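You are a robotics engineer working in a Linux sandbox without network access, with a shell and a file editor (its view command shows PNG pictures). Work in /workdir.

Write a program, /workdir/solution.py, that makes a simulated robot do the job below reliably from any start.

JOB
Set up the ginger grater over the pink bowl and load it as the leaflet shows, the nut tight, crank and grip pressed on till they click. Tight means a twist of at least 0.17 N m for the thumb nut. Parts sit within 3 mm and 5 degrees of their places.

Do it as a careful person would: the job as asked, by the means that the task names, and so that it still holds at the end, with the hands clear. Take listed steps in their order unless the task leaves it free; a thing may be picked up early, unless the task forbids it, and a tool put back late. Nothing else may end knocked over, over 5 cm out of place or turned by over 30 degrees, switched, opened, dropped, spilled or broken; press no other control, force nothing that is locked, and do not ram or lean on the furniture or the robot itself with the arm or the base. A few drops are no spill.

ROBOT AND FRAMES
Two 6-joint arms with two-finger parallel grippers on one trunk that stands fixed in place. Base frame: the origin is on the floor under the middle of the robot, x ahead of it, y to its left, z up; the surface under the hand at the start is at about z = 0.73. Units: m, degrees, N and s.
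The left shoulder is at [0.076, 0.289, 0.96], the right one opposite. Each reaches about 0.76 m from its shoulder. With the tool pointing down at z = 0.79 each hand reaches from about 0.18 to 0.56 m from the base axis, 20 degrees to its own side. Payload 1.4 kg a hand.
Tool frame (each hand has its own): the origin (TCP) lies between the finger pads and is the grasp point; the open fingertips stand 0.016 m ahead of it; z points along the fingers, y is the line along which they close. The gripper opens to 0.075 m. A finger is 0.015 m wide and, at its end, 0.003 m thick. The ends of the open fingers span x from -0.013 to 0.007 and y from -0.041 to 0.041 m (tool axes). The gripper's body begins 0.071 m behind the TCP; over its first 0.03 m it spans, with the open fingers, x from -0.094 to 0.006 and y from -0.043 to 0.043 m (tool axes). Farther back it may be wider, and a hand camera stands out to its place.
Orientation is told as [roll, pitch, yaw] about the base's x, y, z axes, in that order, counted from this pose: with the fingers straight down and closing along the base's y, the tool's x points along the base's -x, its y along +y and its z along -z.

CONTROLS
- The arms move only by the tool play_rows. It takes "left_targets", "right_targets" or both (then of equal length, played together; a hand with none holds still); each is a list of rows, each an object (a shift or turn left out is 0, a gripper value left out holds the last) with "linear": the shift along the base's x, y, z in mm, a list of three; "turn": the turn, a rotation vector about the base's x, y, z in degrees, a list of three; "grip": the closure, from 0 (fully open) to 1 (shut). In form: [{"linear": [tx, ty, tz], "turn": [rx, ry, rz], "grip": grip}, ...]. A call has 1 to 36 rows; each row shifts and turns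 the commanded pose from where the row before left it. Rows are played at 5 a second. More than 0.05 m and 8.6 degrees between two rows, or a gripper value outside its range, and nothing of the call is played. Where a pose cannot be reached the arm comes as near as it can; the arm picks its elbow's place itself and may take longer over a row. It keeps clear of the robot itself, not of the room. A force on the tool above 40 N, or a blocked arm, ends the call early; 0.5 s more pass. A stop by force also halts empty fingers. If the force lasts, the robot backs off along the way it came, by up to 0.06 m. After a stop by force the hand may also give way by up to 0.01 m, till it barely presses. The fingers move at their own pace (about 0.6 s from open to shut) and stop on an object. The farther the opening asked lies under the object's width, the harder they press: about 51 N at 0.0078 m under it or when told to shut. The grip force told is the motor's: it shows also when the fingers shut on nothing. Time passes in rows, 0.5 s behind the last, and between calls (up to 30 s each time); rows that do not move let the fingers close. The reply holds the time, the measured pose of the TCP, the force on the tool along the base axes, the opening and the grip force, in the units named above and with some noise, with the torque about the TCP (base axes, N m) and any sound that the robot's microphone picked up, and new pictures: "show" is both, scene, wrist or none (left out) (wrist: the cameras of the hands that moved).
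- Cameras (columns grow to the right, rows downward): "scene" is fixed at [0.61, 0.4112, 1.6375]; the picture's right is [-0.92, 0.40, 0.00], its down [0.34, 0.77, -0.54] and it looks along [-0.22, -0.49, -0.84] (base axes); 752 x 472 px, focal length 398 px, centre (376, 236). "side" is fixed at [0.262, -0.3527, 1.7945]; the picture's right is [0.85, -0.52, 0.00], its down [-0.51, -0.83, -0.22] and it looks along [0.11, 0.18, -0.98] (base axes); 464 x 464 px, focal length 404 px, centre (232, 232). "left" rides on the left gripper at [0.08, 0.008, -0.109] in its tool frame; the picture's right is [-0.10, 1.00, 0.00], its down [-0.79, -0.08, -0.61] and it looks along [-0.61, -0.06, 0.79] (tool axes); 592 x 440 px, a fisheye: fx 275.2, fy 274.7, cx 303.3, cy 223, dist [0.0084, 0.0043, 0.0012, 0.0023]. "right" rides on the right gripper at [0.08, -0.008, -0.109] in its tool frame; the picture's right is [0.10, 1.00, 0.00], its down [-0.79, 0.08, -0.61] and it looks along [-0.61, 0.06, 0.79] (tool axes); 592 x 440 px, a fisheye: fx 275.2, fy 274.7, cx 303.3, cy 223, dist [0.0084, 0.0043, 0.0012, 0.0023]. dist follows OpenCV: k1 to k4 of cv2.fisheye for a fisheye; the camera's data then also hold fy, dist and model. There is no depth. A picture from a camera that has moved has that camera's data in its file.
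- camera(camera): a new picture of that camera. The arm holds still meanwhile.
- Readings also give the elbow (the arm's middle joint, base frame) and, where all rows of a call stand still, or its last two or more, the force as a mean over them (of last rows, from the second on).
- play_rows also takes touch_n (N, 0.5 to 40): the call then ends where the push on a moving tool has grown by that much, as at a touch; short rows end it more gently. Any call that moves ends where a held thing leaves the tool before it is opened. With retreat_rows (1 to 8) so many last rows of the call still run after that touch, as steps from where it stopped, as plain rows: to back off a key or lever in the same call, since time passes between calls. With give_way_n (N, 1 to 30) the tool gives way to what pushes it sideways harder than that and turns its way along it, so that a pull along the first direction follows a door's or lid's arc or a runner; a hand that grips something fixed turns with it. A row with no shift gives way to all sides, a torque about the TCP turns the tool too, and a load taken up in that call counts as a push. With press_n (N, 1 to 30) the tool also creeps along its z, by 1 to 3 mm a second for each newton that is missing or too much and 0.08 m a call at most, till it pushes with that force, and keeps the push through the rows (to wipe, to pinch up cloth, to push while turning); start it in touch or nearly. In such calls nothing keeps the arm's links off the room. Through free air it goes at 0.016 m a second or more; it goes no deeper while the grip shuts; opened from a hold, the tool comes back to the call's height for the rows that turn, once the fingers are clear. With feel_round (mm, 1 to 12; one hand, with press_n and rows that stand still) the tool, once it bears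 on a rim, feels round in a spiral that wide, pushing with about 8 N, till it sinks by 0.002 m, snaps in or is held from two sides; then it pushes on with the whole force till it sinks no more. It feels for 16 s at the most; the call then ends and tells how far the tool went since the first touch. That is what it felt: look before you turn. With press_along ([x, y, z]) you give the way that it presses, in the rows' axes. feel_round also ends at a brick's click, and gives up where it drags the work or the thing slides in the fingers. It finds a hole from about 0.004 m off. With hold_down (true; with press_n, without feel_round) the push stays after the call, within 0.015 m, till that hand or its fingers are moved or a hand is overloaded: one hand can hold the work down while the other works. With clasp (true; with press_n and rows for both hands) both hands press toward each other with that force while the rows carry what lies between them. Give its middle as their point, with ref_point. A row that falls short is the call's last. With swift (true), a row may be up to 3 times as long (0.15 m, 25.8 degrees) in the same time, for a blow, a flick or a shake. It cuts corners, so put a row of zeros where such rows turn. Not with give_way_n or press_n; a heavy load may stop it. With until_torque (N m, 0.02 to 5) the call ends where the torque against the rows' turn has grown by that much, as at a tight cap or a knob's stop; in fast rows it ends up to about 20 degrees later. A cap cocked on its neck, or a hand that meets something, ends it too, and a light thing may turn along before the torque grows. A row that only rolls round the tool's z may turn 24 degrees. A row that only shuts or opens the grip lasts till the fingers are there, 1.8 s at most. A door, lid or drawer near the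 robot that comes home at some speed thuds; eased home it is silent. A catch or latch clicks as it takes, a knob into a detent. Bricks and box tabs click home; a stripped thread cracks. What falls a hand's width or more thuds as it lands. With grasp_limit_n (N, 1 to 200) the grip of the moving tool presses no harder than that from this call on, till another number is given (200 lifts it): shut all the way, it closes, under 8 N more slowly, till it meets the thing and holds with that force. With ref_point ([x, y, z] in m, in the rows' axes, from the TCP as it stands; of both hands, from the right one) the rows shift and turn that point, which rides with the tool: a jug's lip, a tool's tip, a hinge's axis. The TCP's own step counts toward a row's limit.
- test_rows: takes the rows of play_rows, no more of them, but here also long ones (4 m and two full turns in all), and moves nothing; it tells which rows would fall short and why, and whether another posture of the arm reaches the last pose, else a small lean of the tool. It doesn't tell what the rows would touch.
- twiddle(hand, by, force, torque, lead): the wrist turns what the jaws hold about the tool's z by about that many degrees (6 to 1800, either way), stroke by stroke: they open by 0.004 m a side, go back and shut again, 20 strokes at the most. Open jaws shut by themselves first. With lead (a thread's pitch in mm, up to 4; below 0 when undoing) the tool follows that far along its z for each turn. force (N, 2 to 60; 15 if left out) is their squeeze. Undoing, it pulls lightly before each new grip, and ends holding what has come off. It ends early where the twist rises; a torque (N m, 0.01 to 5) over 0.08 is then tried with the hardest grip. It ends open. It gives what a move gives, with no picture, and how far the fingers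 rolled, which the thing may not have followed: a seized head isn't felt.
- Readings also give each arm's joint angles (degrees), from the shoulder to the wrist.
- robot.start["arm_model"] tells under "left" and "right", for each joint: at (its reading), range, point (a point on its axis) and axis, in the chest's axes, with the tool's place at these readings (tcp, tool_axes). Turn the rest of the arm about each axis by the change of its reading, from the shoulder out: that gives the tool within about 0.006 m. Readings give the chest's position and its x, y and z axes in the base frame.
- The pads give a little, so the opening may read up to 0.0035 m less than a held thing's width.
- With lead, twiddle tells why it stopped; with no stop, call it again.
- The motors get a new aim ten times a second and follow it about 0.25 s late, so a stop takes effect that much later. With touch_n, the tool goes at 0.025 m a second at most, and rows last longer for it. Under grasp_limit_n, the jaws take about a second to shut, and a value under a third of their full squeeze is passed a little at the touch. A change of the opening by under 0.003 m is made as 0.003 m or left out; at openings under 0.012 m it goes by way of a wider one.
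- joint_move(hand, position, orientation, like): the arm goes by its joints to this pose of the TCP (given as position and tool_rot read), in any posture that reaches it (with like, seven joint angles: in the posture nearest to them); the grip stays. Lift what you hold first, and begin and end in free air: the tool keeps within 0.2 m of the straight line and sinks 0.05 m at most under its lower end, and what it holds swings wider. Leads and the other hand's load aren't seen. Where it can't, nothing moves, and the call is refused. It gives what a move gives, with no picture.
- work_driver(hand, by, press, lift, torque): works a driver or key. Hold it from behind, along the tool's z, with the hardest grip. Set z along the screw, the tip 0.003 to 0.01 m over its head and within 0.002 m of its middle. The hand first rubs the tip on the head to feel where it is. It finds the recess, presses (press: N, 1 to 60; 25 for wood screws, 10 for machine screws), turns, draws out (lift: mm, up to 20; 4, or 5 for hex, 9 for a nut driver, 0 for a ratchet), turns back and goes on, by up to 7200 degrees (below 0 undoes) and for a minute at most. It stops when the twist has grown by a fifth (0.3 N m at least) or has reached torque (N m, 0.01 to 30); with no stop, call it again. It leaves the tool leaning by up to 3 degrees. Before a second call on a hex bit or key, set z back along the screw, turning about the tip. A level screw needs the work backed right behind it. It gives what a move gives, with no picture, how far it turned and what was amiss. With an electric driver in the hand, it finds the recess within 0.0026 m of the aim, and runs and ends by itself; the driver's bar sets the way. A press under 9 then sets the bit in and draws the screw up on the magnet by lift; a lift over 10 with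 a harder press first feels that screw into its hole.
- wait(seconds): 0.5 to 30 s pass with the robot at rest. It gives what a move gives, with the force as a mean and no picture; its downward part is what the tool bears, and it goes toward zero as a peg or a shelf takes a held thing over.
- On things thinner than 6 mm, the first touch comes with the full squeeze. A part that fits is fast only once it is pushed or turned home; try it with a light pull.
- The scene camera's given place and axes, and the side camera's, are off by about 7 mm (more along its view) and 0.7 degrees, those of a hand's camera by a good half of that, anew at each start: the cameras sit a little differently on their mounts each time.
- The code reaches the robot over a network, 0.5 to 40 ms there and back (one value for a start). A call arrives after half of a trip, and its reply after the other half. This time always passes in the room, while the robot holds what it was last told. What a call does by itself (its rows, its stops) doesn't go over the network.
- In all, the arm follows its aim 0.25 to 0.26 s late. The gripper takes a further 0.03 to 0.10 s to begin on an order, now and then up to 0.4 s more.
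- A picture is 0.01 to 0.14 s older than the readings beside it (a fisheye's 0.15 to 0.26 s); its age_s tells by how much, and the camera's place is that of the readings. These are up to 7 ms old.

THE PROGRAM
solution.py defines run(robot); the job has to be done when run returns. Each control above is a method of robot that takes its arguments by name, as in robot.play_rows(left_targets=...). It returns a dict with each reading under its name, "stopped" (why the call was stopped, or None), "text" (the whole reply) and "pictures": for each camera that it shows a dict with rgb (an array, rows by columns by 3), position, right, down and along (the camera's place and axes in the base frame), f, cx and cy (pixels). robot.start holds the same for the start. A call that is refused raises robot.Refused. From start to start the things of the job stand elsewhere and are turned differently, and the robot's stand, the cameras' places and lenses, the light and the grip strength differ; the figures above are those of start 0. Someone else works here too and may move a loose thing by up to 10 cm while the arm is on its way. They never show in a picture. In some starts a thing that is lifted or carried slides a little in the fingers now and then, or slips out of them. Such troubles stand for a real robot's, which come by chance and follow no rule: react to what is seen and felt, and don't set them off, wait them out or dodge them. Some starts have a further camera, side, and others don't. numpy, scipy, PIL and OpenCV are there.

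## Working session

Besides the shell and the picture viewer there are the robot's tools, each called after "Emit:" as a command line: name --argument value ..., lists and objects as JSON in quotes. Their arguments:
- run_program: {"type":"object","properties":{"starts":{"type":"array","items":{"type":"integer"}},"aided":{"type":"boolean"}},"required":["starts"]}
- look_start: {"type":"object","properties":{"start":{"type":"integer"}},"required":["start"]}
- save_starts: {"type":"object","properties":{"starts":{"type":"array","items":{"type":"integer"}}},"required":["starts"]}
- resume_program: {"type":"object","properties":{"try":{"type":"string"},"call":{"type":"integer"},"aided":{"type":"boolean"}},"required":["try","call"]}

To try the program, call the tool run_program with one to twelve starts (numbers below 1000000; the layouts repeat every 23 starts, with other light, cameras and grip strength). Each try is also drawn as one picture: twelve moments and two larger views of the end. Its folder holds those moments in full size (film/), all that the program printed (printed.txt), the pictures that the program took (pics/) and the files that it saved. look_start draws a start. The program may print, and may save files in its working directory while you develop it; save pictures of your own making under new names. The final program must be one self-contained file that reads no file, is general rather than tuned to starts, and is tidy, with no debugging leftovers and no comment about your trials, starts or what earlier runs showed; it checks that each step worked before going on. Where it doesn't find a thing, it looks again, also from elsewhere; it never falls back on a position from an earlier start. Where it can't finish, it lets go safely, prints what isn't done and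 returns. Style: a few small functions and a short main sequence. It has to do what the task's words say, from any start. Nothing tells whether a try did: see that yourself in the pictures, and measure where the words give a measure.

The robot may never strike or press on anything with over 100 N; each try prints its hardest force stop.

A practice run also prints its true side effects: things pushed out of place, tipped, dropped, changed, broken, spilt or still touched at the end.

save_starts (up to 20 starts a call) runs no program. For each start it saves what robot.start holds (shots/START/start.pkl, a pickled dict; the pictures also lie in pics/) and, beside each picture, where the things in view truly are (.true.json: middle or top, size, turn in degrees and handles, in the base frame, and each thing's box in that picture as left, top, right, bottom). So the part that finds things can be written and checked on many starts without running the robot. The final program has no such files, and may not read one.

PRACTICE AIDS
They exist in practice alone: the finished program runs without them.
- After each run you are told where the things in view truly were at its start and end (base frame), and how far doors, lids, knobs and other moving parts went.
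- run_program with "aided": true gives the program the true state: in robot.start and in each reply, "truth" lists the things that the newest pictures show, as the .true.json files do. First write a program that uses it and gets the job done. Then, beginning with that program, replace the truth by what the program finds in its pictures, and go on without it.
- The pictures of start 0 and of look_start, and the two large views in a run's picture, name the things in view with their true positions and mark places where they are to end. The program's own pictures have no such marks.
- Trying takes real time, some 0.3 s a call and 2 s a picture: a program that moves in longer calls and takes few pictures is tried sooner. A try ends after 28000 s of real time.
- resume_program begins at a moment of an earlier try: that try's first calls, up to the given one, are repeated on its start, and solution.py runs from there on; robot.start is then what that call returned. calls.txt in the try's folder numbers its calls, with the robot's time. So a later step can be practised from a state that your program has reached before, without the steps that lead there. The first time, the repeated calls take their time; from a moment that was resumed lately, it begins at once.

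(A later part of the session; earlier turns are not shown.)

View /workdir/v/sheet.png

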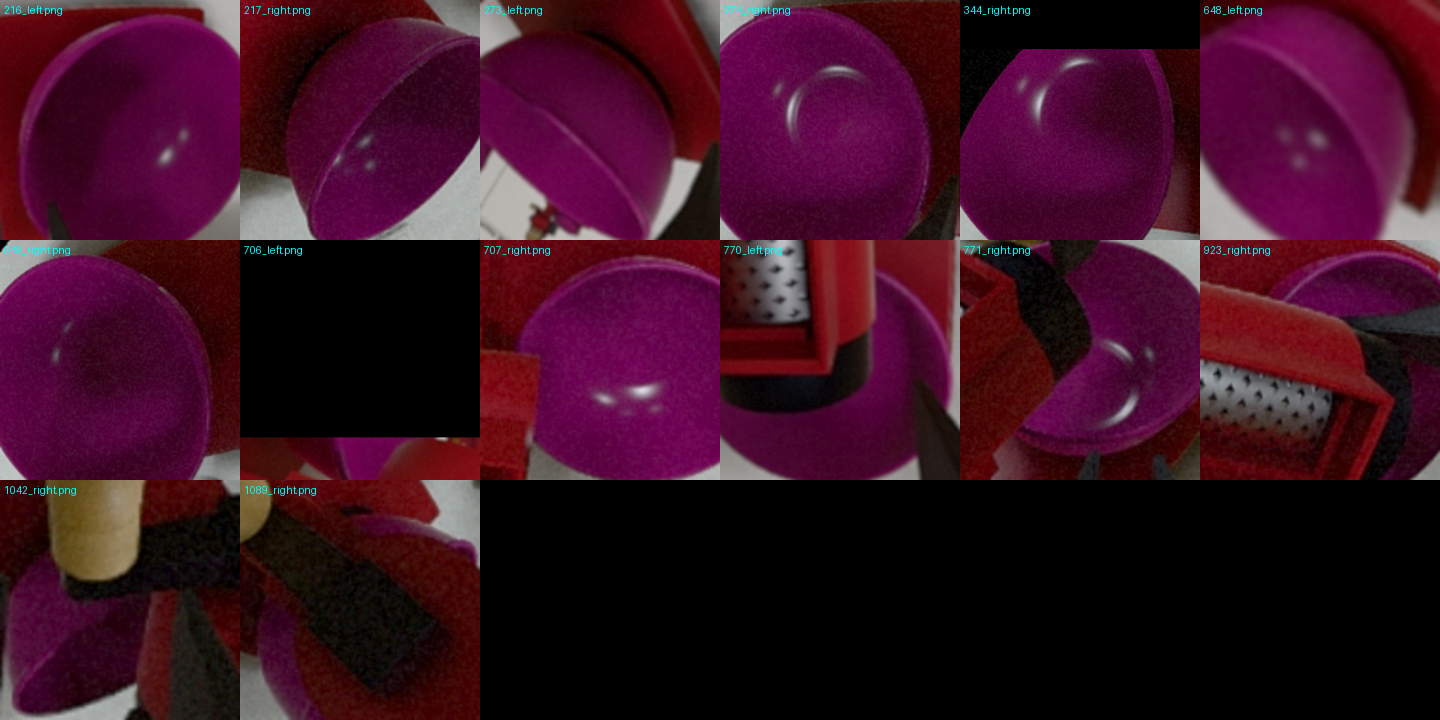

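```bash
cd /workdir; ls runs/080_start256/pics | head -50; ls runs/080_start256/pics | tail -8; wc -l runs/080_start256/calls.txt; cat dev/crop.py; cat src/76_base*
```

```text
000_left.json
000_left.png
000_right.json
000_right.png
000_scene.json
000_scene.png
000_side.json
000_side.png
002_left.json
002_left.png
005_right.json
005_right.png
007_left.json
007_left.png
010_left.json
010_left.png
013_left.json
013_left.png
016_left.json
016_left.png
020_right.json
020_right.png
023_right.json
023_right.png
026_right.json
026_right.png
029_right.json
029_right.png
032_right.json
032_right.png
036_right.json
036_right.png
039_right.json
039_right.png
044_right.json
044_right.png
046_right.json
046_right.png
048_right.json
048_right.png
053_right.json
053_right.png
056_right.json
056_right.png
072_right.json
072_right.png
076_right.json
076_right.png
078_right.json
078_right.png
977_right.json
977_right.png
982_right.json
982_right.png
985_right.json
985_right.png
998_right.json
998_right.png
1278 runs/080_start256/calls.txt
import sys,glob,os,json,numpy as np
from PIL import Image, ImageDraw
run=sys.argv[1]; P=np.array(eval(sys.argv[2])); ns=sys.argv[3:]
S=240; c=6
im=Image.new('RGB',(S*c,S*((len(ns)+c-1)//c)))
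for i,n in enumerate(ns):
    f=glob.glob(f'/workdir/runs/{run}/pics/{n}_*.png')[0]; j=json.load(open(f[:-3]+'json'))
    d=np.array([j['right'],j['down'],j['along']])@(P-j['position']); r=np.hypot(*d[:2]); th=np.arctan2(r,d[2])
    u,v=j['cx']+j['f']*th*d[0]/r,j['cy']+j['f']*th*d[1]/r; h=275*0.065/np.linalg.norm(d)
    p=Image.open(f).convert('RGB').crop((int(u-h),int(v-h),int(u+h),int(v+h))).resize((S,S),Image.BICUBIC).point(lambda x:255*(x/255)**.75)
    ImageDraw.Draw(p).text((4,4),os.path.basename(f),fill=(0,255,255)); im.paste(p,(S*(i%c),S*(i//c)))
im.save(os.environ.get('O','/workdir/v/sheet.png'))
# ---------------------------------------------------------------- dragging the base to where both arms can work on it

DRAG_WAYS, DRAG_STEPS = np.exp(1j * np.radians(np.arange(0, 360, 20))), np.arange(15.0, 166, 15)
FRICTION_RADIUS = 90


def flat(points):
    """Points on the table as complex numbers."""
    return points[..., 0] + 1j * points[..., 1]


def off_site(spot, heading):
    """Under 1 where every step of the job is in reach."""
    yaw = wrap(np.degrees(np.angle(heading)) + 108 - 0.06 * spot.imag)
    return (((spot.real - 395) / 70) ** 4 + ((spot.imag - 15) / 130) ** 4 + (yaw / 18) ** 4) ** 0.25


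def drags_from(spot, heading):
    """The spots and headings that the base goes through, by start, post, direction of pull and step."""
    lever = (heading[:, None] * flat(POSTS))[:, :, None, None] / DRAG_WAYS[:, None]
    angle = 2 * np.arctan(np.tan(np.angle(lever) / 2) * np.exp(-abs(lever) * DRAG_STEPS / FRICTION_RADIUS ** 2))
    return np.broadcast_arrays(spot[:, None, None, None] + np.outer(DRAG_WAYS, DRAG_STEPS),
                               heading[:, None, None, None] * np.exp(1j * (angle - np.angle(lever))))


def base_gaps(things, spot, heading, front=100):
    """The gap between the base, which may be taken to reach farther at its crank end, and each thing."""
    gaps = []
    for thing in things:
        points = np.unique((flat(at(thing.pose, thing.kind.skin)) / 8).round()) * 8
        local = (points[abs(points - points.mean()) >= np.median(abs(points - points.mean()))] - spot[..., None]) / heading[..., None]
        gaps.append(np.maximum(np.maximum(local.real - front, -local.real - 100), abs(local.imag) - 70).min(-1))
    return np.stack(gaps, -1)


def overhang(world, spot, heading):
    """How far the base sticks out beyond the part of the table that the things stood on."""
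    corners = spot[..., None] + heading[..., None] * (95 + 65j, 95 - 65j, -95 + 65j, -95 - 65j)
    return -on_top(world, np.stack([corners.real, corners.imag], -1))


def drag_risks(world, spots, headings, barred):
    """What speaks against each step of each drag: the table's edge, and a post that is hard to hold there."""
    posts = spots + headings * flat(POSTS)[:, None, None]
    return (np.maximum(overhang(world, spots, headings) - 10, 0)
            + np.maximum(np.hypot(posts.real - 60, abs(posts.imag) - 300) - 580, 0) ** 2 / 100
            + np.maximum(270 - posts.real, 0) / 10 + 200 * (abs(posts[..., None] - barred) < 25).sum(-1))


def most_promising(spots, headings, costs):
    """Where the drags are that are worth going on from: cheap ones that differ from each other, and the cheapest that end on site."""
    off = off_site(spots, headings)
    order = np.r_[np.argsort(costs + 99 * (off > 0.97), None)[:5], np.argsort(costs + 0.6 * off, None)[:20000]]
    cells = (spots.ravel()[order] / 25).round() + 100 * (np.angle(headings.ravel()[order]) * 4).round()
    return np.unravel_index(order[np.sort(np.unique(cells, return_index=True)[1])[:200]], spots.shape)


def plan_drags(world, barred):
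    """Few and short drags, each a post and a path, that bring the base on site; and the things that are in the way just now.
    No post is to be held at the barred spots."""
    things = [world.cradle, world.drum] + [t for t in world.loose if t not in (world.base, world.drum)]
    spot, heading = flat(world.base.pose[None, :3, 3]), flat(world.base.pose[None, :3, 0])
    margins, tolls = np.minimum(base_gaps(things, spot, heading) - 3, 22), np.array([3, 3] + [1.3] * (len(things) - 2))
    effort, hit, plans, best = np.zeros(1), np.zeros((1, len(things)), bool), [[]], (np.inf,)
    for depth in range(10):
        cramped, off = hit | (base_gaps(things, spot, heading, 165) < np.where(tolls < 3, 22, margins)), off_site(spot, heading)
        totals = (effort + cramped @ tolls + np.maximum(overhang(world, spot, heading) - 36, 0)
                  + off + 20 * np.maximum(off - (0.7 if depth else 1), 0) + 50 * (off > 1))
        if totals.min() < best[0]:
            best = totals.min(), plans[totals.argmin()], cramped[totals.argmin()]
        if best[0] < effort.min() + 1.5:
            break
        spots, headings = drags_from(spot, heading)
        intrusions = np.maximum(margins - base_gaps(things, spots, headings), 0)
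        risks = drag_risks(world, spots, headings, barred) + 5 * np.maximum(intrusions[..., :2] - 10, 0).sum(-1)
        efforts = effort[:, None, None, None] + 1 + (DRAG_STEPS / 200) ** 2 + risks.cumsum(-1) / 10
        hits = hit[:, None, None, None] | np.logical_or.accumulate(intrusions > 0, -2)
        kept = most_promising(spots, headings, efforts + hits @ tolls)
        plans = [plans[i] + [(post, spots[i, post, way, :step + 1], headings[i, post, way, :step + 1])] for i, post, way, step in zip(*kept)]
        spot, heading, effort, hit = spots[kept], headings[kept], efforts[kept], hits[kept]
    _, drags, cramped = best
    in_the_way = (base_gaps(things, *drags[0][1:]) < margins).any(0) if drags else cramped
    return drags, list(itertools.compress(things[2:], in_the_way[2:]))


def haul(arm, moves, way):
    """Takes the tool along a level path, leaning on the arm's springs as hard as the base's friction calls for."""
    start, force = arm.pose, 9 * way
    for move in [*moves, moves[-1] + 8 * unit(moves[-1])]:
        goal = arm.joints_for(shift(*move) @ start)
        for _ in range(14):
            drive({arm: goal + arm.strain(goal, force)}, 0.2)
            lag = (move + (start - arm.pose)[:3, 3]) * (1, 1, 0)
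            if norm(force) > 32:
                raise Setback("the base does not slide")
            force = force + 0.1 * lag
            if norm(lag) < 11:
                break


def drag(world, post, spots, headings):
    """Drags the base by a post, or else tells the spots at which no hand can hold that post."""
    base, kind = world.base, POST_HOLDS[post]
    moves = at(on_table(spots.real, spots.imag, np.angle(headings, deg=True)), [POSTS[post]])[:, 0] - at(base.pose, POSTS[post])
    moves[:, 2], way = 0, unit([spots[-1].real - base.pose[0, 3], spots[-1].imag - base.pose[1, 3], 0])
    ends = np.array([base.pose, shift(*moves[-1]) @ base.pose])
    costs = np.array([grasp_costs(arm, base, ends, (0, 0, 0), 24, 20 * way, kind)[:, 0] for arm in world.arms])
    totals = costs.max(1) - 6 * abs((base.pose @ kind.grasps)[:, :3, 1] @ way)
    if np.isinf(totals.min()):
        return [flat(at(ends[costs.min((0, 2)).argmax()], POSTS[post]))]
    arm = world.arms[totals.min(1).argmin()]
    rest(arm.other)
    take_hold(arm, base, shift(z=-2.5) @ kind.grasps[totals.min(0).argmin()], kind.widths[0])
    try:
        haul(arm, moves, way)
        lay_down(base, on_table(spots[-1].real, spots[-1].imag, np.angle(headings[-1], deg=True)), 15)
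    finally:
        let_go(arm)
    return []


def shadowed(world):
    """The parts that will be hard to pick up once the grater stands on its base."""
    parts = [t for t in world.loose if t is not world.base]
    costs = {t: lifting_cost(t, *parts) for t in parts if t.kind in (CRANK, GRIP, HOPPER, GINGER, PUSHER)}
    world.base.shape = TOWER
    things = [t for t in costs if lifting_cost(t, *parts) >= costs[t] + 2]
    world.base.shape = BASE.shape
    return things


def site_base(world):
    barred = []
    for _ in range(20):
        locate(world.base)
        drags, in_the_way = plan_drags(world, barred)
        path = [world.base.pose, *(on_table(s.real, s.imag, np.angle(h, deg=True)) for _, *way in drags for s, h in zip(*way))]
        world.kept = np.array([*path, path[-1] @ shift(90), path[-1] @ shift(-40)])
        if in_the_way := in_the_way or not drags and shadowed(world):
            clear_away(in_the_way[0])
        elif drags:
            barred += drag(world, *drags[0])
        else:
            return
    raise Setback("the base does not get to where both arms reach it")


def fit_on_base(seat):
    """Fits a part on the base, which is first brought back if it was not seen in its place."""
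    if seat.host.known < 1:
        site_base(seat.host.world)
    fit_part(seat)
```

```bash
cd /workdir; cat src/50_world*; ls dev
```

```text
# ---------------------------------------------------------------- where everything is

STATES, SEEN, GLIMPSED = 6 * 26, 0.55, 0.4
HELD, LYING = spread(3, 3, 6, 6, 6, 6), spread(6, 6, 0.3, 0.5, 0.5, 8)
SWUNG, ASKEW = spread(0.3, 0.3, 2, 1, 1, 10), spread(0, 0, 4, 9, 9, 0)


class Frame:
    """A pose that hangs on another one. One Kalman filter keeps the errors of all frames."""

    def __init__(self, parent, place, doubt):
        self.world = parent.world
        self.slot = slice(6 * len(self.world.frames), 6 * len(self.world.frames) + 6)
        self.world.frames.append(self)
        self.put(parent, place, doubt)

    @property
    def pose(self):
        return self.parent.pose @ self.place

    def own_slopes(self):
        return np.eye(6)

    def slopes(self):
        """The frame's step, in its own axes, for each of the filter's errors."""
        slopes = carry(inv(self.place)) @ self.parent.slopes()
        slopes[:, self.slot] += self.own_slopes()
        return slopes

    def slopes_from(self, other):
        return self.slopes() - carry(inv(self.pose) @ other.pose) @ other.slopes()

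    def correct(self, step):
        self.place = self.place @ from_step(step)

    def loosen(self, doubt):
        self.world.doubt[self.slot, self.slot] += doubt

    def put(self, parent, place, doubt):
        self.parent, self.place = parent, place
        self.world.doubt[self.slot] = self.world.doubt[:, self.slot] = 0
        self.world.doubt[self.slot, self.slot] = doubt

    def hang_on(self, parent):
        change = np.eye(STATES)
        change[self.slot] = self.slopes_from(parent)
        self.world.doubt = change @ self.world.doubt @ change.T
        self.parent, self.place = parent, inv(parent.pose) @ self.pose


class Thing(Frame):
    """It hangs on the world while it lies loose, on an arm while it is held, and on another thing once it is fitted.
    It is known by the sum of its sightings, each worth less than 1; the way round that it is taken to lie has a lead on the others."""

    def __init__(self, world, name, kind):
        self.name, self.kind, self.shape, self.known, self.lead = name, kind, kind.shape, 0.0, 0.0
        self.rests, self.fallen = CRADLED[None] if kind is DRUM else kind.rests, False
        super().__init__(world, EYE, spread(0))

    @property
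    def middle(self):
        return at(self.pose, self.shape.middle)

    @property
    def fitted(self):
        return isinstance(self.parent, Thing)

    @property
    def dropped(self):
        return self.rests is self.kind.falls

    def in_own_axes(self, doubt):
        """Takes a doubt about the thing's middle, in the room's axes."""
        matrix = carry(inv(self.pose) @ shift(*self.middle))
        return matrix @ doubt @ matrix.T

    def loosen(self, doubt):
        super().loosen(self.in_own_axes(doubt))


class World:
    pose = EYE

    def __init__(self, robot):
        self.robot, self.world, self.frames, self.doubt = robot, self, [], np.zeros((STATES, STATES))
        self.chance, self.reply, self.clicked = np.random.default_rng(0), robot.start, False
        self.arms = self.left, self.right = Arm(self, "left"), Arm(self, "right")
        self.left.other, self.right.other = self.right, self.left
        kinds = dict(base=BASE, bowl=BOWL, drum=DRUM, cradle=CRADLE, housing=HOUSING, column=COLUMN, pusher=PUSHER,
                     crank=CRANK, ginger=GINGER, second_ginger=GINGER, nut=NUT, grip=GRIP, hopper=HOPPER)
        self.things = [Thing(self, name, kind) for name, kind in kinds.items()]
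        self.__dict__.update({thing.name: thing for thing in self.things})
        self.table, self.kept, self.sighted = np.zeros((0, 2)), np.zeros((0, 4, 4)), []

    @property
    def loose(self):
        return [thing for thing in self.things if thing.parent is self and thing is not self.cradle]

    def slopes(self):
        return np.zeros((6, STATES))

    def correct(self, errors):
        for frame in self.frames:
            frame.correct(errors[frame.slot])


def blockers_for(eye, things, arms):
    """The shapes, placed in the camera's frame, that may stand between a camera pose and some things."""
    placed = [(t.shape, t.pose) for t in things[0].world.things if t.known and t not in things and t.kind not in (CRADLE, HOPPER)]
    placed += [(shape, arm.pose @ place) for arm in arms for shape, place in arm.fingers() + [(PALM, EYE)]]
    line = np.vstack([np.linspace(eye[:3, 3], t.middle, 20) for t in things])
    cone = np.hstack([np.linspace(0, norm(t.shape.half), 20) for t in things])
    return [(shape, inv(eye) @ pose) for shape, pose in placed
            if (norm(line - at(pose, shape.middle)) - cone).min() < norm(shape.half)]


def best_fit(view, group, guess, doubt, blockers, start=None):
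    """Fits from as many starts as the doubt calls for."""
    if start is not None:
        return fit(view, group, guess, doubt, start, 0, blockers)
    steps = np.random.default_rng(0).multivariate_normal(np.zeros(6), doubt, 16, check_valid="ignore")
    starts = [guess, guess] + [guess @ from_step(step) for step in steps]
    corners = group[0][0].corners
    moves = view.project(at(np.array(starts), corners)) - view.project(at(guess, corners))
    slip, warp = np.sqrt((moves.mean(1) ** 2).mean()), moves.std(1).mean()
    fits = []
    for start, reaches in zip(starts[:int(min(2 + 3 * warp, 12))], itertools.cycle([(4, 3, 2), (8, 5, 3, 2)])):
        fits.append(fit(view, group, guess, doubt, start, min(4 * slip, 60) * (slip > 1.5), blockers, reaches))
        if fits[-1].merit > 0.88:
            break
    return max(fits, key=lambda found: found.merit)


def picture_noise(view, shape, pose):
    """What a good fit leaves in doubt, however many edges it has."""
    distance, ray, size = norm(at(pose, shape.middle)), unit(inv(pose)[:3, 3] - shape.middle), norm(shape.half)
    blur = 0.25 * distance / view.focal[0]
    noise = spread(blur + 0.003 * size, np.degrees(blur / size) + 0.1)
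    noise[:3, :3] += np.outer(ray, ray) * (0.7 * blur * distance / size) ** 2
    return noise


def observe(view, thing, *company, start=None):
    """Corrects the filter by what a picture shows of a thing, or of several as one body."""
    world, camera = thing.world, view.camera
    guess, slopes = inv(camera.pose) @ thing.pose, thing.slopes_from(camera)
    group = [(t.shape, inv(thing.pose) @ t.pose) for t in (thing, *company)]
    blockers = blockers_for(camera.pose, [thing, *company], world.arms)
    noise = picture_noise(view, thing.shape, guess) + spread(1, 0.5) * bool(company)
    doubt = slopes @ world.doubt @ slopes.T + noise
    found = best_fit(view, group, guess, doubt, blockers, start)
    upsets = {world: thing.in_own_axes(LYING), camera.parent: thing.in_own_axes(HELD), world.drum: SWUNG}
    if found.merit < 0.83 and not company and thing.parent in upsets:
        second = best_fit(view, group, guess, doubt + upsets[thing.parent], blockers)
        if second.merit > max(found.merit + 0.08, SEEN) + 4 / (second.support + 1):
            Frame.loosen(thing, upsets[thing.parent])
            found, doubt = second, doubt + upsets[thing.parent]
    if found.score > SEEN:
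        pull = (found.information + inv(doubt)) @ to_step(inv(guess) @ found.pose)
        doubt = slopes @ world.doubt @ slopes.T + noise * (1 + 8 * max(0.85 - found.score, 0)) ** 2
        gain, left = world.doubt @ slopes.T @ inv(doubt), inv(found.information + inv(doubt))
        world.doubt = world.doubt - gain @ (doubt - left) @ gain.T
        world.doubt = (world.doubt + world.doubt.T) / 2
        world.correct(gain @ left @ pull)
        world.correct(gain @ to_step(inv(thing.pose) @ camera.pose @ guess @ from_step(slopes @ gain @ left @ pull)))
    return found


F
G
build.py
crop.py
d_base.py
d_crank.py
d_fing.py
d_fing2.py
d_fing3.py
d_hous.py
d_more.py
d_more2.py
dims.py
e_arm.py
e_arm2.py
fake.py
gather.py
hooks.py
kin_test.py
layouts.py
lib0.py
lint.py
load.py
m.py
m1.py
m2.py
m3.py
m4.py
m5.py
m6.py
md.py
mt.py
raw.py
ray.py
sheet.py
show.py
sub.py
t1.py
t_15.py
t_168.py
t_168b.py
t_168c.py
t_193.py
t_234.py
t_8.py
t_8b.py
t_8c.py
t_8d.py
t_aa.py
t_aa2.py
t_arc.py
t_arc2.py
t_b3.py
t_body.py
t_body2.py
t_cl.py
t_col.py
t_dark.py
t_dbg.py
t_dbg2.py
t_dbg3.py
t_drag.py
t_drift.py
t_drop.py
t_drop2.py
t_drops.py
t_fall.py
t_fall2.py
t_fall3.py
t_fall4.py
t_fall5.py
t_find.py
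t_fit.py
t_gin.py
t_gin2.py
t_gin3.py
t_gin4.py
t_gin5.py
t_gin6.py
t_gp.py
t_grip.py
t_lay.py
t_lost.py
t_lost2.py
t_low.py
t_low2.py
t_mid.py
t_mv.py
t_plan.py
t_push.py
t_rel.py
t_rk.py
t_roll.py
t_scan.py
t_sh.py
t_short.py
t_sight.py
t_site.py
t_site2.py
t_trunk.py
t_twin.py
t_w.py
t_why.py
t_why2.py
t_why3.py
t_x.py
vw.py
```

```bash
cd /workdir; cat src/75_handle*; cat runs/080_start256/pics/216_left.json; ls runs/080_start256 runs/080_start256/film
```

```text
# ---------------------------------------------------------------- picking up and putting down

class Seat:
    """Where a thing belongs on its host, and for how long a stretch it slides in; the first grasp may leave it short by so much,
    and the jaws have so much to spare for letting go."""

    def __init__(self, thing, host, place, depth, push=9, clear=20, mouth=8, short=0, spare=12, handicap=0, arm=None):
        self.thing, self.host, self.place, self.depth, self.push, self.short = thing, host, place, depth, push, short
        self.clear, self.mouth, self.spare, self.handicap, self.arm, self.fold = depth + clear, depth + mouth, spare, handicap, arm, EYE

    @property
    def pose(self):
        return self.host.pose @ self.place @ self.fold

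    @property
    def miss(self):
        return to_step(inv(self.pose) @ self.thing.pose)

    @property
    def up(self):
        return (EYE if self.host is self.thing.world else self.pose)[:3, 2]

    def over(self, height, aside=EYE):
        """The pose of the tool that holds the thing so high over the seat."""
        return shift(*height * self.up) @ self.pose @ aside @ inv(self.thing.place)

    def costs(self, arm):
        pose = self.pose @ shift(z=self.short)
        costs = grasp_costs(arm, self.thing, [pose], pose[:3, 2] * (self.clear - self.short), self.spare - 2)[0].min(0)
        return costs + (self.handicap if self.arm in (None, arm) else np.inf)


def look(arm, *things):
    """Takes a picture, and tells how well it shows the last of the things."""
    view, world = photograph(arm), arm.world
    grater = [t for t in world.things if t is world.base or t.fitted]
    together = list(dict.fromkeys(t for t in (*things, *grater) if t in grater))
    if things[0] in grater and len(together) > 1:
        observe(view, *together)
    return [observe(view, thing).score for thing in things][-1]


def make_sure(arm, thing):
    """Checks from close by that a loose thing is still there, and lies the way round that it was taken to."""
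    view, eye, twin = photograph(arm), arm.camera.pose, thing.kind.twin
    found = observe(view, thing)
    if found.score < SEEN:
        thing.known, thing.lead = 0.01, 0.0
        arm.shun()
        raise Setback(f"the {thing.name} is not where it was")
    if twin is not None:
        turned = best_fit(view, [(thing.shape, EYE)], found.pose @ twin, spread(2, 2), blockers_for(eye, [thing], [arm]))
        if turned.merit > found.merit + 0.07:
            lay_down(thing, thing.pose @ twin, 4)
            thing.lead = 1.0
            raise Setback(f"the {thing.name} lies the other way round")


def take_hold(arm, thing, grasp, width):
    set_jaws(arm, opening(width))
    travel(arm, arm.joints_for(thing.pose @ grasp @ shift(z=-50)))
    for back in (22, 0, 0):
        if back and not thing.fitted:
            make_sure(arm, thing)
        else:
            look(arm, thing)
        glide(arm, thing.pose @ grasp @ shift(z=-back))
    settle(arm, thing.pose @ grasp)
    arm.busy = True
    set_jaws(arm, 0, thing.kind.squeeze)
    if not -min(4.5, 0.75 * width) < arm.width - width < 3:
        arm.shun()
        raise Setback(f"the fingers did not close on the {thing.name}")


def pick(arm, thing, grasp, width):
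    take_hold(arm, thing, grasp, width)
    thing.hang_on(arm)
    thing.loosen(spread(1.5, 3))
    arm.pinch = arm.width
    glide(arm, shift(*LIFT) @ arm.pose)
    look(arm, thing)


def let_go(arm, parent=None):
    drive({arm: arm.read}, 0.4)
    if arm.held:
        arm.held.hang_on(parent)
    arm.busy = False
    set_jaws(arm, arm.width + 14)
    with contextlib.suppress(Blocked):
        glide(arm, arm.pose @ shift(z=-45))


def carry_to(arm, seat):
    """Carries the held thing to just over its seat, turned the way that suits the arm best."""
    thing = seat.thing
    joints = arm.joints_for(np.array([seat.over(height, thing.kind.folds) for height in (seat.short, seat.clear)]))
    room, gap = slack(joints).min(0), elbow_room(arm, thing, joints[0], arm.width + seat.spare)
    best = np.argmax(np.minimum(room, 20) + gap - norm(joints[0] - arm.read) / 20 + 10 * np.minimum(np.minimum(room, gap), 3))
    seat.fold = seat.fold @ thing.kind.folds[best]
    travel(arm, joints[1, best])


def set_down(arm, pose):
    thing = arm.held
    seat = Seat(thing, arm.world, pose, 0, clear=LIFT[2])
    carry_to(arm, seat)
    look(arm, thing)
    with contextlib.suppress(Blocked):
        glide(arm, seat.over(16))
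        for height in (12, 8, 5):
            nudge(arm, seat.over(height))
        slide(arm, -seat.up, 16, 2)
    let_go(arm, arm.world)
    lay_down(thing, at_rest(thing, shift(*(thing.pose - pose)[:3, 3]) @ pose), 8)
    thing.rests = thing.kind.falls if thing.fallen else thing.kind.rests


def rake_path(arm, thing):
    """A mark, and joint angles that lay the fingertips over a thing's far edge, by choice near an end, and draw them back."""
    world, (x, y, _) = arm.world, thing.middle - SHOULDER[arm.side]
    outward = shift(*thing.middle) @ turn("z", np.degrees(math.atan2(y, x)))
    points = np.mgrid[-40:60, -22:23:22, -20:50].reshape(3, -1).T
    points = points[thing.shape.gap(at(inv(thing.pose) @ outward, points)) < 0]
    edges = [max(points[points[:, 1] == side], key=sum) for side in np.unique(points[:, 1])]
    tools = np.array([shift(*edge) @ turn("y", pitch) @ turn("z", roll) @ shift(z=-16)
                      for edge in edges for pitch in range(115, 175, 3) for roll in (-90, 90)])
    joints = arm.joints_for(outward @ shift((6, 6, -35, -75), 0, (24, 0, 0, 0))[:, None] @ tools)
    gaps = elbow_room(arm, thing, joints.reshape(-1, 6), 0).reshape(4, -1).min(0)
    fixtures = obstacles(world, thing, *(t for t in world.loose if t not in (world.base, world.drum)))
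    free = (slack(joints).min(0) > 2) & (gap_to(fixtures, *arm_balls(arm, joints.reshape(-1, 6), 0)).reshape(4, -1).min(0) > 8)
    marks = np.where(free, np.minimum(gaps, 25) + abs(tools[:, 1, 3]) / 3, -np.inf)
    return marks.max(), joints[:, marks.argmax()]


def rake(thing):
    """Draws a thing that no grasp reaches nearer, or first makes room for that."""
    world = thing.world
    mark, path, arm = max(((*rake_path(arm, thing), arm) for arm in world.arms if not arm.busy), key=lambda plan: plan[0])
    if np.isinf(mark):
        raise Setback(f"the {thing.name} is out of reach")
    over, touch, _, end = arm.links(path)[-1]
    for other in world.loose:
        if other not in (thing, world.base, world.drum) and gap_to([(other.shape, other.pose)], *arm_balls(arm, path, 0)).min() < 10:
            return clear_away(other, on_table(*other.middle[:2]), on_table(*end[:2, 3]))
    over, pull = inv(thing.pose) @ over, (end - touch)[:3, 3]
    rest(arm.other)
    set_jaws(arm, 0)
    travel(arm, path[0])
    look(arm, thing)
    settle(arm, thing.pose @ over)
    slide(arm, -EYE[2, :3], 35, 2)
    goals = arm.joints_for(shift(*np.outer(pull, np.linspace(0, 1, 20))) @ arm.pose)
    play({arm: goals + arm.strain(goals, 2 * unit(pull) - (0, 0, 3))})
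    glide(arm, shift(*LIFT) @ arm.pose)
    lay_down(thing, shift(*pull / 2) @ thing.pose)


def fetch(thing, goal, pick_up=True):
    """Hands a thing on by way of the table till one grasp takes it to its goal. Tells the arm for that grasp."""
    for _ in range(8):
        locate(thing)
        if neighbour := hindrance(thing):
            clear_away(neighbour, on_table(*thing.middle[:2]), on_table(*neighbour.middle[:2]))
            continue
        if np.isinf(lifting_cost(thing)) and (thing.fallen or thing.middle[2] < TABLE + 16):
            rake(thing)
            continue
        arm, grasp, width, stop = next_hop(thing, goal)
        if stop is not None or pick_up:
            rest(arm.other)
            pick(arm, thing, grasp, width)
        if stop is None:
            return arm
        set_down(arm, stop)
    raise Setback(f"the {thing.name} does not get to where it is needed")


def put_aside(arm, spots):
    """Sets the held thing down on the handiest of the spots, even if the fingertips will meet the table a little before it does."""
    thing = arm.held
    for height in (0, 4, 8, 16):
        joints = arm.joints_for((shift(z=[[height], [LIFT[2]]]) @ spots)[:, :, None] @ thing.kind.folds @ inv(thing.place))
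        room = slack(joints).min(0)
        spot, fold = np.nonzero(room > 2)
        gap = elbow_room(arm, thing, joints[0, spot, fold], arm.width + 14)
        if (gap > 2).any():
            costs = 10 / room[spot, fold] + 12 / np.maximum(gap - 2, 0.01) + norm(spots[spot, :3, 3] - thing.middle) / 300
            return set_down(arm, spots[spot[costs.argmin()]])
    raise Setback(f"there is no room to put the {thing.name} down")


def clear_away(thing, *kept):
    spots = free_spots(thing, *kept)
    put_aside(fetch(thing, lambda arm: grasp_costs(arm, thing, spots[:60], LIFT).min((0, 1), initial=np.inf)), spots)


# ---------------------------------------------------------------- fitting things

def watch(seat, arms):
    return max(look(arm, seat.host, seat.thing) for arm in arms)


def frame_mouth(arm, seat):
    """Brings the other hand's camera to bear on where the thing goes in."""
    mouth = at(seat.pose, (0, 0, seat.mouth))
    across = [seat.up, unit(mouth - arm.camera.pose[:3, 3])]
    if not arm.other.busy:
        with contextlib.suppress(Blocked):
            point_camera(arm.other, mouth, [seat.thing, seat.host], across, booked=[arm.joints_for(seat.over(seat.short))])
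    watch(seat, [arm.other])


def enter(arm, seat, until):
    """Finds the way into the seat by light touches that spiral out from where the pictures show it."""
    watch(seat, [arm])
    frame_mouth(arm, seat)
    if all(look(each, seat.host) < (GLIMPSED if seat.host.fitted else SEEN) for each in (arm.other, arm)):
        seat.host.known = 0.01
        raise Setback(f"the {seat.host.name} is not where it was")
    glide(arm, seat.over(seat.depth + 9))
    for touch in range(16):
        if touch % 6 == 5:
            frame_mouth(arm, seat)
        aside = turn("z", 137.5 * touch) @ shift(0.55 * touch ** 0.5) @ turn("z", (1 + touch / 4) * math.sin(touch) - 137.5 * touch)
        for height in (6, 4.5, 3, 1.5, 0):
            nudge(arm, seat.over(seat.depth + height, aside))
            if height == 6:
                hover = arm.aim
            if height == 6 and touch % 3 == 2 or height in (6, 3) and touch == 0:
                watch(seat, arm.world.arms)
        trim = arm.aim - arm.read
        slide(arm, -seat.up, seat.miss[2] - until, 2)
        if seat.miss[2] < until + 2:
            return drive({arm: arm.read + trim}, 0.25)
        drive({arm: hover + (hover - arm.read) / 2}, 0.25)
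        seat.thing.loosen(spread(0.3, 0.7))
    raise Setback(f"the {seat.thing.name} does not go in")


def wobble(arm, seat):
    """Frees a thing that jams on its way in, and keeps the push on it meanwhile."""
    sides = turn("z", np.arange(13) * 60)
    goals = arm.joints_for(seat.over(seat.miss[2], sides @ turn("x", [2] * 12 + [0]) @ inv(sides)))
    play({arm: arm.aim + goals - goals[-1]})


def push_home(arm, seat):
    for push in (seat.push, 2):
        slide(arm, -seat.up, seat.miss[2] + 4, push)
        if seat.miss[2] < max(2.5, seat.depth / 8):
            return
        rest(arm.other)
        wobble(arm, seat)
    if seat.miss[2] > max(3, seat.depth / 5):
        arm.shun()
        raise Setback(f"the {seat.thing.name} sticks")


def guide_in(arm, seat, until, finish):
    """After a setback the thing is drawn straight out again, or it would take its host along."""
    carry_to(arm, seat)
    try:
        enter(arm, seat, until)
        finish(arm, seat)
    except Setback:
        if arm.held:
            slide(arm, seat.up, seat.clear - seat.miss[2], 15)
        raise


def insert(arm, seat):
    guide_in(arm, seat, max(seat.depth - 7, 0), push_home)
    let_go(arm, seat.host)
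    confirm(seat)


def fit_part(seat):
    insert(fetch(seat.thing, seat.costs), seat)


def confirm(seat):
    """Takes the thing as fitted, if a camera sees it so."""
    thing, arms = seat.thing, seat.thing.world.arms
    play = spread(0.6, 0.6, 4, 2, 2, 3) if seat.short else spread(0.4, 0.5)
    thing.put(seat.host, seat.place @ shift(z=np.clip(seat.miss[2], 0, seat.short)), play)
    seat.host.loosen(spread(0.5, 0.8) * seat.host.fitted)
    score = watch(seat, arms)
    for arm in arms * 2:
        if score < SEEN and not arm.busy:
            with contextlib.suppress(Blocked):
                rest(arm.other)
                point_camera(arm, thing.middle, [thing], [unit(thing.middle - arm.camera.pose[:3, 3])])
                score = max(score, watch(seat, [arm]))
    if score < GLIMPSED:
        lose(thing)
        raise Setback(f"the {thing.name} is not seen in its place")


{"position": [0.424, 0.0905, 0.9575], "right": [0.7441, -0.6073, 0.2785], "down": [-0.6306, -0.5006, 0.5931], "along": [-0.2208, -0.6169, -0.7554], "f": 275.2, "cx": 303.3, "cy": 223.0, "fy": 274.7, "dist": [0.0084, 0.0043, 0.0012, 0.0023], "model": "fisheye", "age_s": 0.238}runs/080_start256:
calls.txt
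film
film.png
pics
printed.txt
solution.py

runs/080_start256/film:
00_0s.png
01_72s.png
02_123s.png
03_200s.png
04_281s.png
05_437s.png
06_607s.png
07_879s.png
08_1028s.png
09_1273s.png
10_1487s.png
11_1780s.png
```

```bash
cd /workdir; python3 - <<'E'
from PIL import Image
import glob
fs=sorted(glob.glob('runs/080_start256/film/*.png'))
print(Image.open(fs[0]).size)
Image.open(fs[5]).save('v/one.png')
E
cat dev/load.py dev/vw.py; grep -n "def photograph" -A22 src/*; grep -n "class View" -A40 src/40*
```

```text
(640, 400)
import glob,pickle,sys,time,os,json
os.system('rm -f /workdir/v/a.png')
_src=''.join(open(f).read() for f in sorted(glob.glob('/workdir/src/[0-8]*.py')))
open('/tmp/_lib.py','w').write(_src)
exec(compile(_src,'/tmp/_lib.py','exec'))
np.set_printoptions(precision=2,suppress=True,linewidth=170)
def sheet(ims,w,f='/workdir/v/a.png'):
    ims=list(ims)
    while len(ims)%w: ims.append(np.zeros_like(ims[0]))
    cv2.imwrite(f,np.vstack([np.hstack(ims[i:i+w]) for i in range(0,len(ims),w)]))
def overlay(view,items,n=500,pad=8,gamma=.7,roi=None,blockers=(),text=''):
    px=[visible_lines(view,g,p,blockers)[1] for g,p in items]
    a=np.vstack(px) if roi is None else roi
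    if len(a)==0: a=np.array([[0,0],[591,439.]])
    c=(a.min(0)+a.max(0))/2; s=(a.max(0)-a.min(0)).max()+2*pad; k=n/s
    M=np.array([[-k,0,n/2+k*c[0]],[0,-k,n/2+k*c[1]]])
    im=cv2.warpAffine(view.rgb,M,(n,n),flags=cv2.INTER_CUBIC).astype(np.float32)
    im=np.ascontiguousarray((np.clip(im/max(np.percentile(im,99.5),1),0,1)**gamma*255).astype(np.uint8)[...,::-1])
    for q,col in zip(px,[(0,255,0),(255,255,0),(255,0,0),(0,255,255)]*5):
        for u in q@M[:,:2].T+M[:,2]: cv2.circle(im,(int(u[0]*16),int(u[1]*16)),14,col,-1,cv2.LINE_AA,4)
    cv2.putText(im,text,(3,14),0,.45,(255,60,0),1,cv2.LINE_AA)
    return im
def pics(run): return pickle.load(open(glob.glob(f'/workdir/runs/{run}/pics.pkl')[0],'rb'))
def tru(p,name):
    t=[t for t in p['truth'] if name in t['name']]
    return t[-1] if t else None
import cv2,numpy as np,pickle
def proj(p,X):
    R=np.array([p['right'],p['down'],p['along']]); c=(np.atleast_2d(X)-p['position'])@R.T
    return projc(p,c)
def projc(p,c):
    if p.get('model')=='fisheye':
        r=np.hypot(c[:,0],c[:,1])+1e-12; th=np.arctan2(r,c[:,2]); k=p['dist']; t2=th*th
        d=th*(1+t2*(k[0]+t2*(k[1]+t2*(k[2]+t2*k[3]))))/r
        return np.c_[p['f']*c[:,0]*d+p['cx'],p['fy']*c[:,1]*d+p['cy']]
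    return np.c_[p['f']*c[:,0]/c[:,2]+p['cx'],p['f']*c[:,1]/c[:,2]+p['cy']]
def persp(p,X,size,n=400,gamma=.6,up=(0,0,1)):
    """virtual pinhole view at X, size metres wide"""
    R=np.array([p['right'],p['down'],p['along']]); d=np.array(X)-p['position']; D=np.linalg.norm(d); z=d/D
    u=np.array(up,float)+0.3*R[1]; x=np.cross(z,u); x/=np.linalg.norm(x); y=np.cross(z,x)
    g=(np.arange(n)-n/2+.5)/n*size; G=d+g[None,:,None]*x+g[:,None,None]*y
    uv=projc(p,G.reshape(-1,3)@R.T).reshape(n,n,2).astype(np.float32)
    im=cv2.remap(p['rgb'],uv[...,0],uv[...,1],cv2.INTER_CUBIC).astype(np.float32)
    im=np.clip(im/np.percentile(im,99.5),0,1)**gamma*255
    return np.ascontiguousarray(im.astype(np.uint8)[...,::-1])
def sheet(ims,w,f='/workdir/v/a.png'):
    ims=list(ims)
    while len(ims)%w: ims.append(np.zeros_like(ims[0]))
    cv2.imwrite(f,np.vstack([np.hstack(ims[i:i+w]) for i in range(0,len(ims),w)]))
src/60_arm.py:179:def photograph(arm):
src/60_arm.py-180-    return View(arm.world.robot.camera(camera=arm.side)["pictures"][arm.side], arm.camera)
src/60_arm.py-181-
src/60_arm.py-182-
src/60_arm.py-183-def calibrate_camera(arm):
src/60_arm.py-184-    """Finds how the camera sits on the hand from its picture of the open fingers."""
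src/60_arm.py-185-    view, guess = photograph(arm), inv(MOUNT[arm.side])
src/60_arm.py-186-    doubt = carry(MOUNT[arm.side]) @ spread(4, 4, 6, 0.3, 0.3, 0.3) @ carry(MOUNT[arm.side]).T
src/60_arm.py-187-    fits = [fit(view, arm.fingers(), guess, doubt, shift(z=z) @ guess, 24, reaches=(8, 4, 2, 2)) for z in (-10, -5, 0, 5, 10)]
src/60_arm.py-188-    arm.camera.place, arm.lens = inv(max(fits, key=lambda found: found.merit).pose), view
src/60_arm.py-189-
src/60_arm.py-190-
19:class View:
20-    """One picture, with its lens and the frame of its camera."""
21-    numbers = itertools.count()
22-
23-    def __init__(self, picture, camera):
24-        self.rgb, self.tints, self.camera, self.number = picture["rgb"], tints_of(picture["rgb"]), camera, next(View.numbers)
25-        self.focal = np.array([picture["f"], picture.get("fy", picture["f"])])
26-        self.centre = np.array([picture["cx"], picture["cy"]]) - 0.5
27-        self.bend = np.r_[picture["dist"][::-1], 1] if picture.get("model") == "fisheye" else None
28-        self.size = np.array(self.rgb.shape[1::-1])
29-        mix = np.array([[0.5, 0.6, 0.4], [1.3, -1.3, 0], [0.7, 0.7, -1.4]], np.float32)
30-        self.tones = cv2.transform(self.rgb.astype(np.float32), mix)
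31-        self.grain = float(np.median(norm(self.tones - cv2.blur(self.tones, (3, 3)))[:200, 150:450]))
32-
33-    def project(self, points):
34-        """Pixels of points that are given in the camera's frame."""
35-        if self.bend is None:
36-            return points[..., :2] / np.maximum(points[..., 2:], 1e-6) * self.focal + self.centre
37-        off = norm(points[..., :2]) + 1e-9
38-        angle = np.minimum(np.arctan2(off, points[..., 2]), 1.6)
39-        return points[..., :2] * (angle * np.polyval(self.bend, angle ** 2) / off)[..., None] * self.focal + self.centre
40-
41-    def rays(self, pixels):
42-        flat = (np.asarray(pixels, float) - self.centre) / self.focal
43-        if self.bend is None:
44-            return unit(np.concatenate([flat, np.ones_like(flat[..., :1])], -1))
45-        angle = bent = norm(flat)
46-        for _ in range(4):
47-            angle = bent / np.polyval(self.bend, angle ** 2)
48-        return np.concatenate([unit(flat) * np.sin(angle)[..., None], np.cos(angle)[..., None]], -1)
49-
50-    def shows(self, pixels, margin=4):
51-        inside = ((pixels > margin) & (pixels < self.size - 1 - margin)).all(-1)
52-        return inside if self.bend is None else inside & (norm(pixels - self.centre) < 305 - margin)
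53-
54-
55-def sample(image, pixels):
56-    pixels = pixels.astype(np.float32)
57-    return cv2.remap(image, pixels[..., 0], pixels[..., 1], cv2.INTER_LINEAR, borderMode=cv2.BORDER_REPLICATE)
58-
59-
```

View /workdir/v/one.png

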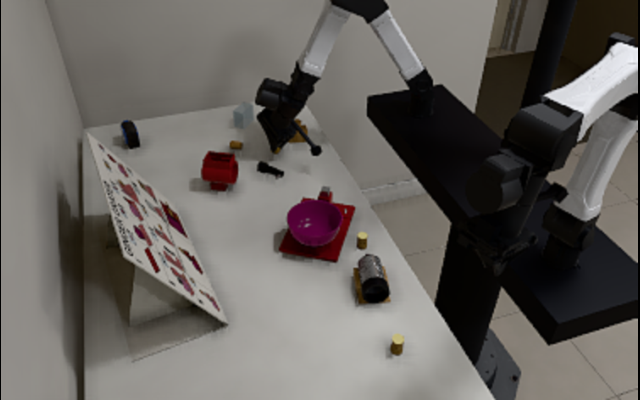

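```bash
cd /workdir; python3 - <<'E'
from PIL import Image, ImageDraw
import glob
fs=sorted(glob.glob('runs/080_start256/film/*.png'))[4:]
im=Image.new('RGB',(4*380,2*380))
for i,f in enumerate(fs):
    p=Image.open(f).convert('RGB').crop((255,150,385,280)).resize((380,380),Image.BICUBIC).point(lambda x:255*(x/255)**.7)
    ImageDraw.Draw(p).text((4,4),f[-12:],fill=(0,0,255)); im.paste(p,(380*(i%4),380*(i//4)))
im.save('v/one.png')
E
awk 'NR%1==0' runs/080_start256/calls.txt | grep -n camera | awk '{print $0}' | cut -c1-60 | sed -n '1,3p'; grep -E "^ *(216|274|344|649|707|771|923|1042|1089|1277)\b" runs/080_start256/calls.txt | cut -c1-100
```

```text
2:2 3.9 s camera
4:4 5.9 s camera
6:6 7.9 s camera
216 370.6 s play_rows
274 439.0 s play_rows
344 530.1 s play_rows
649 931.0 s play_rows
707 1004.5 s play_rows
771 1093.6 s play_rows
923 1298.7 s play_rows
1042 1453.8 s play_rows
1089 1527.8 s play_rows
1277 1777.1 s play_rows
```

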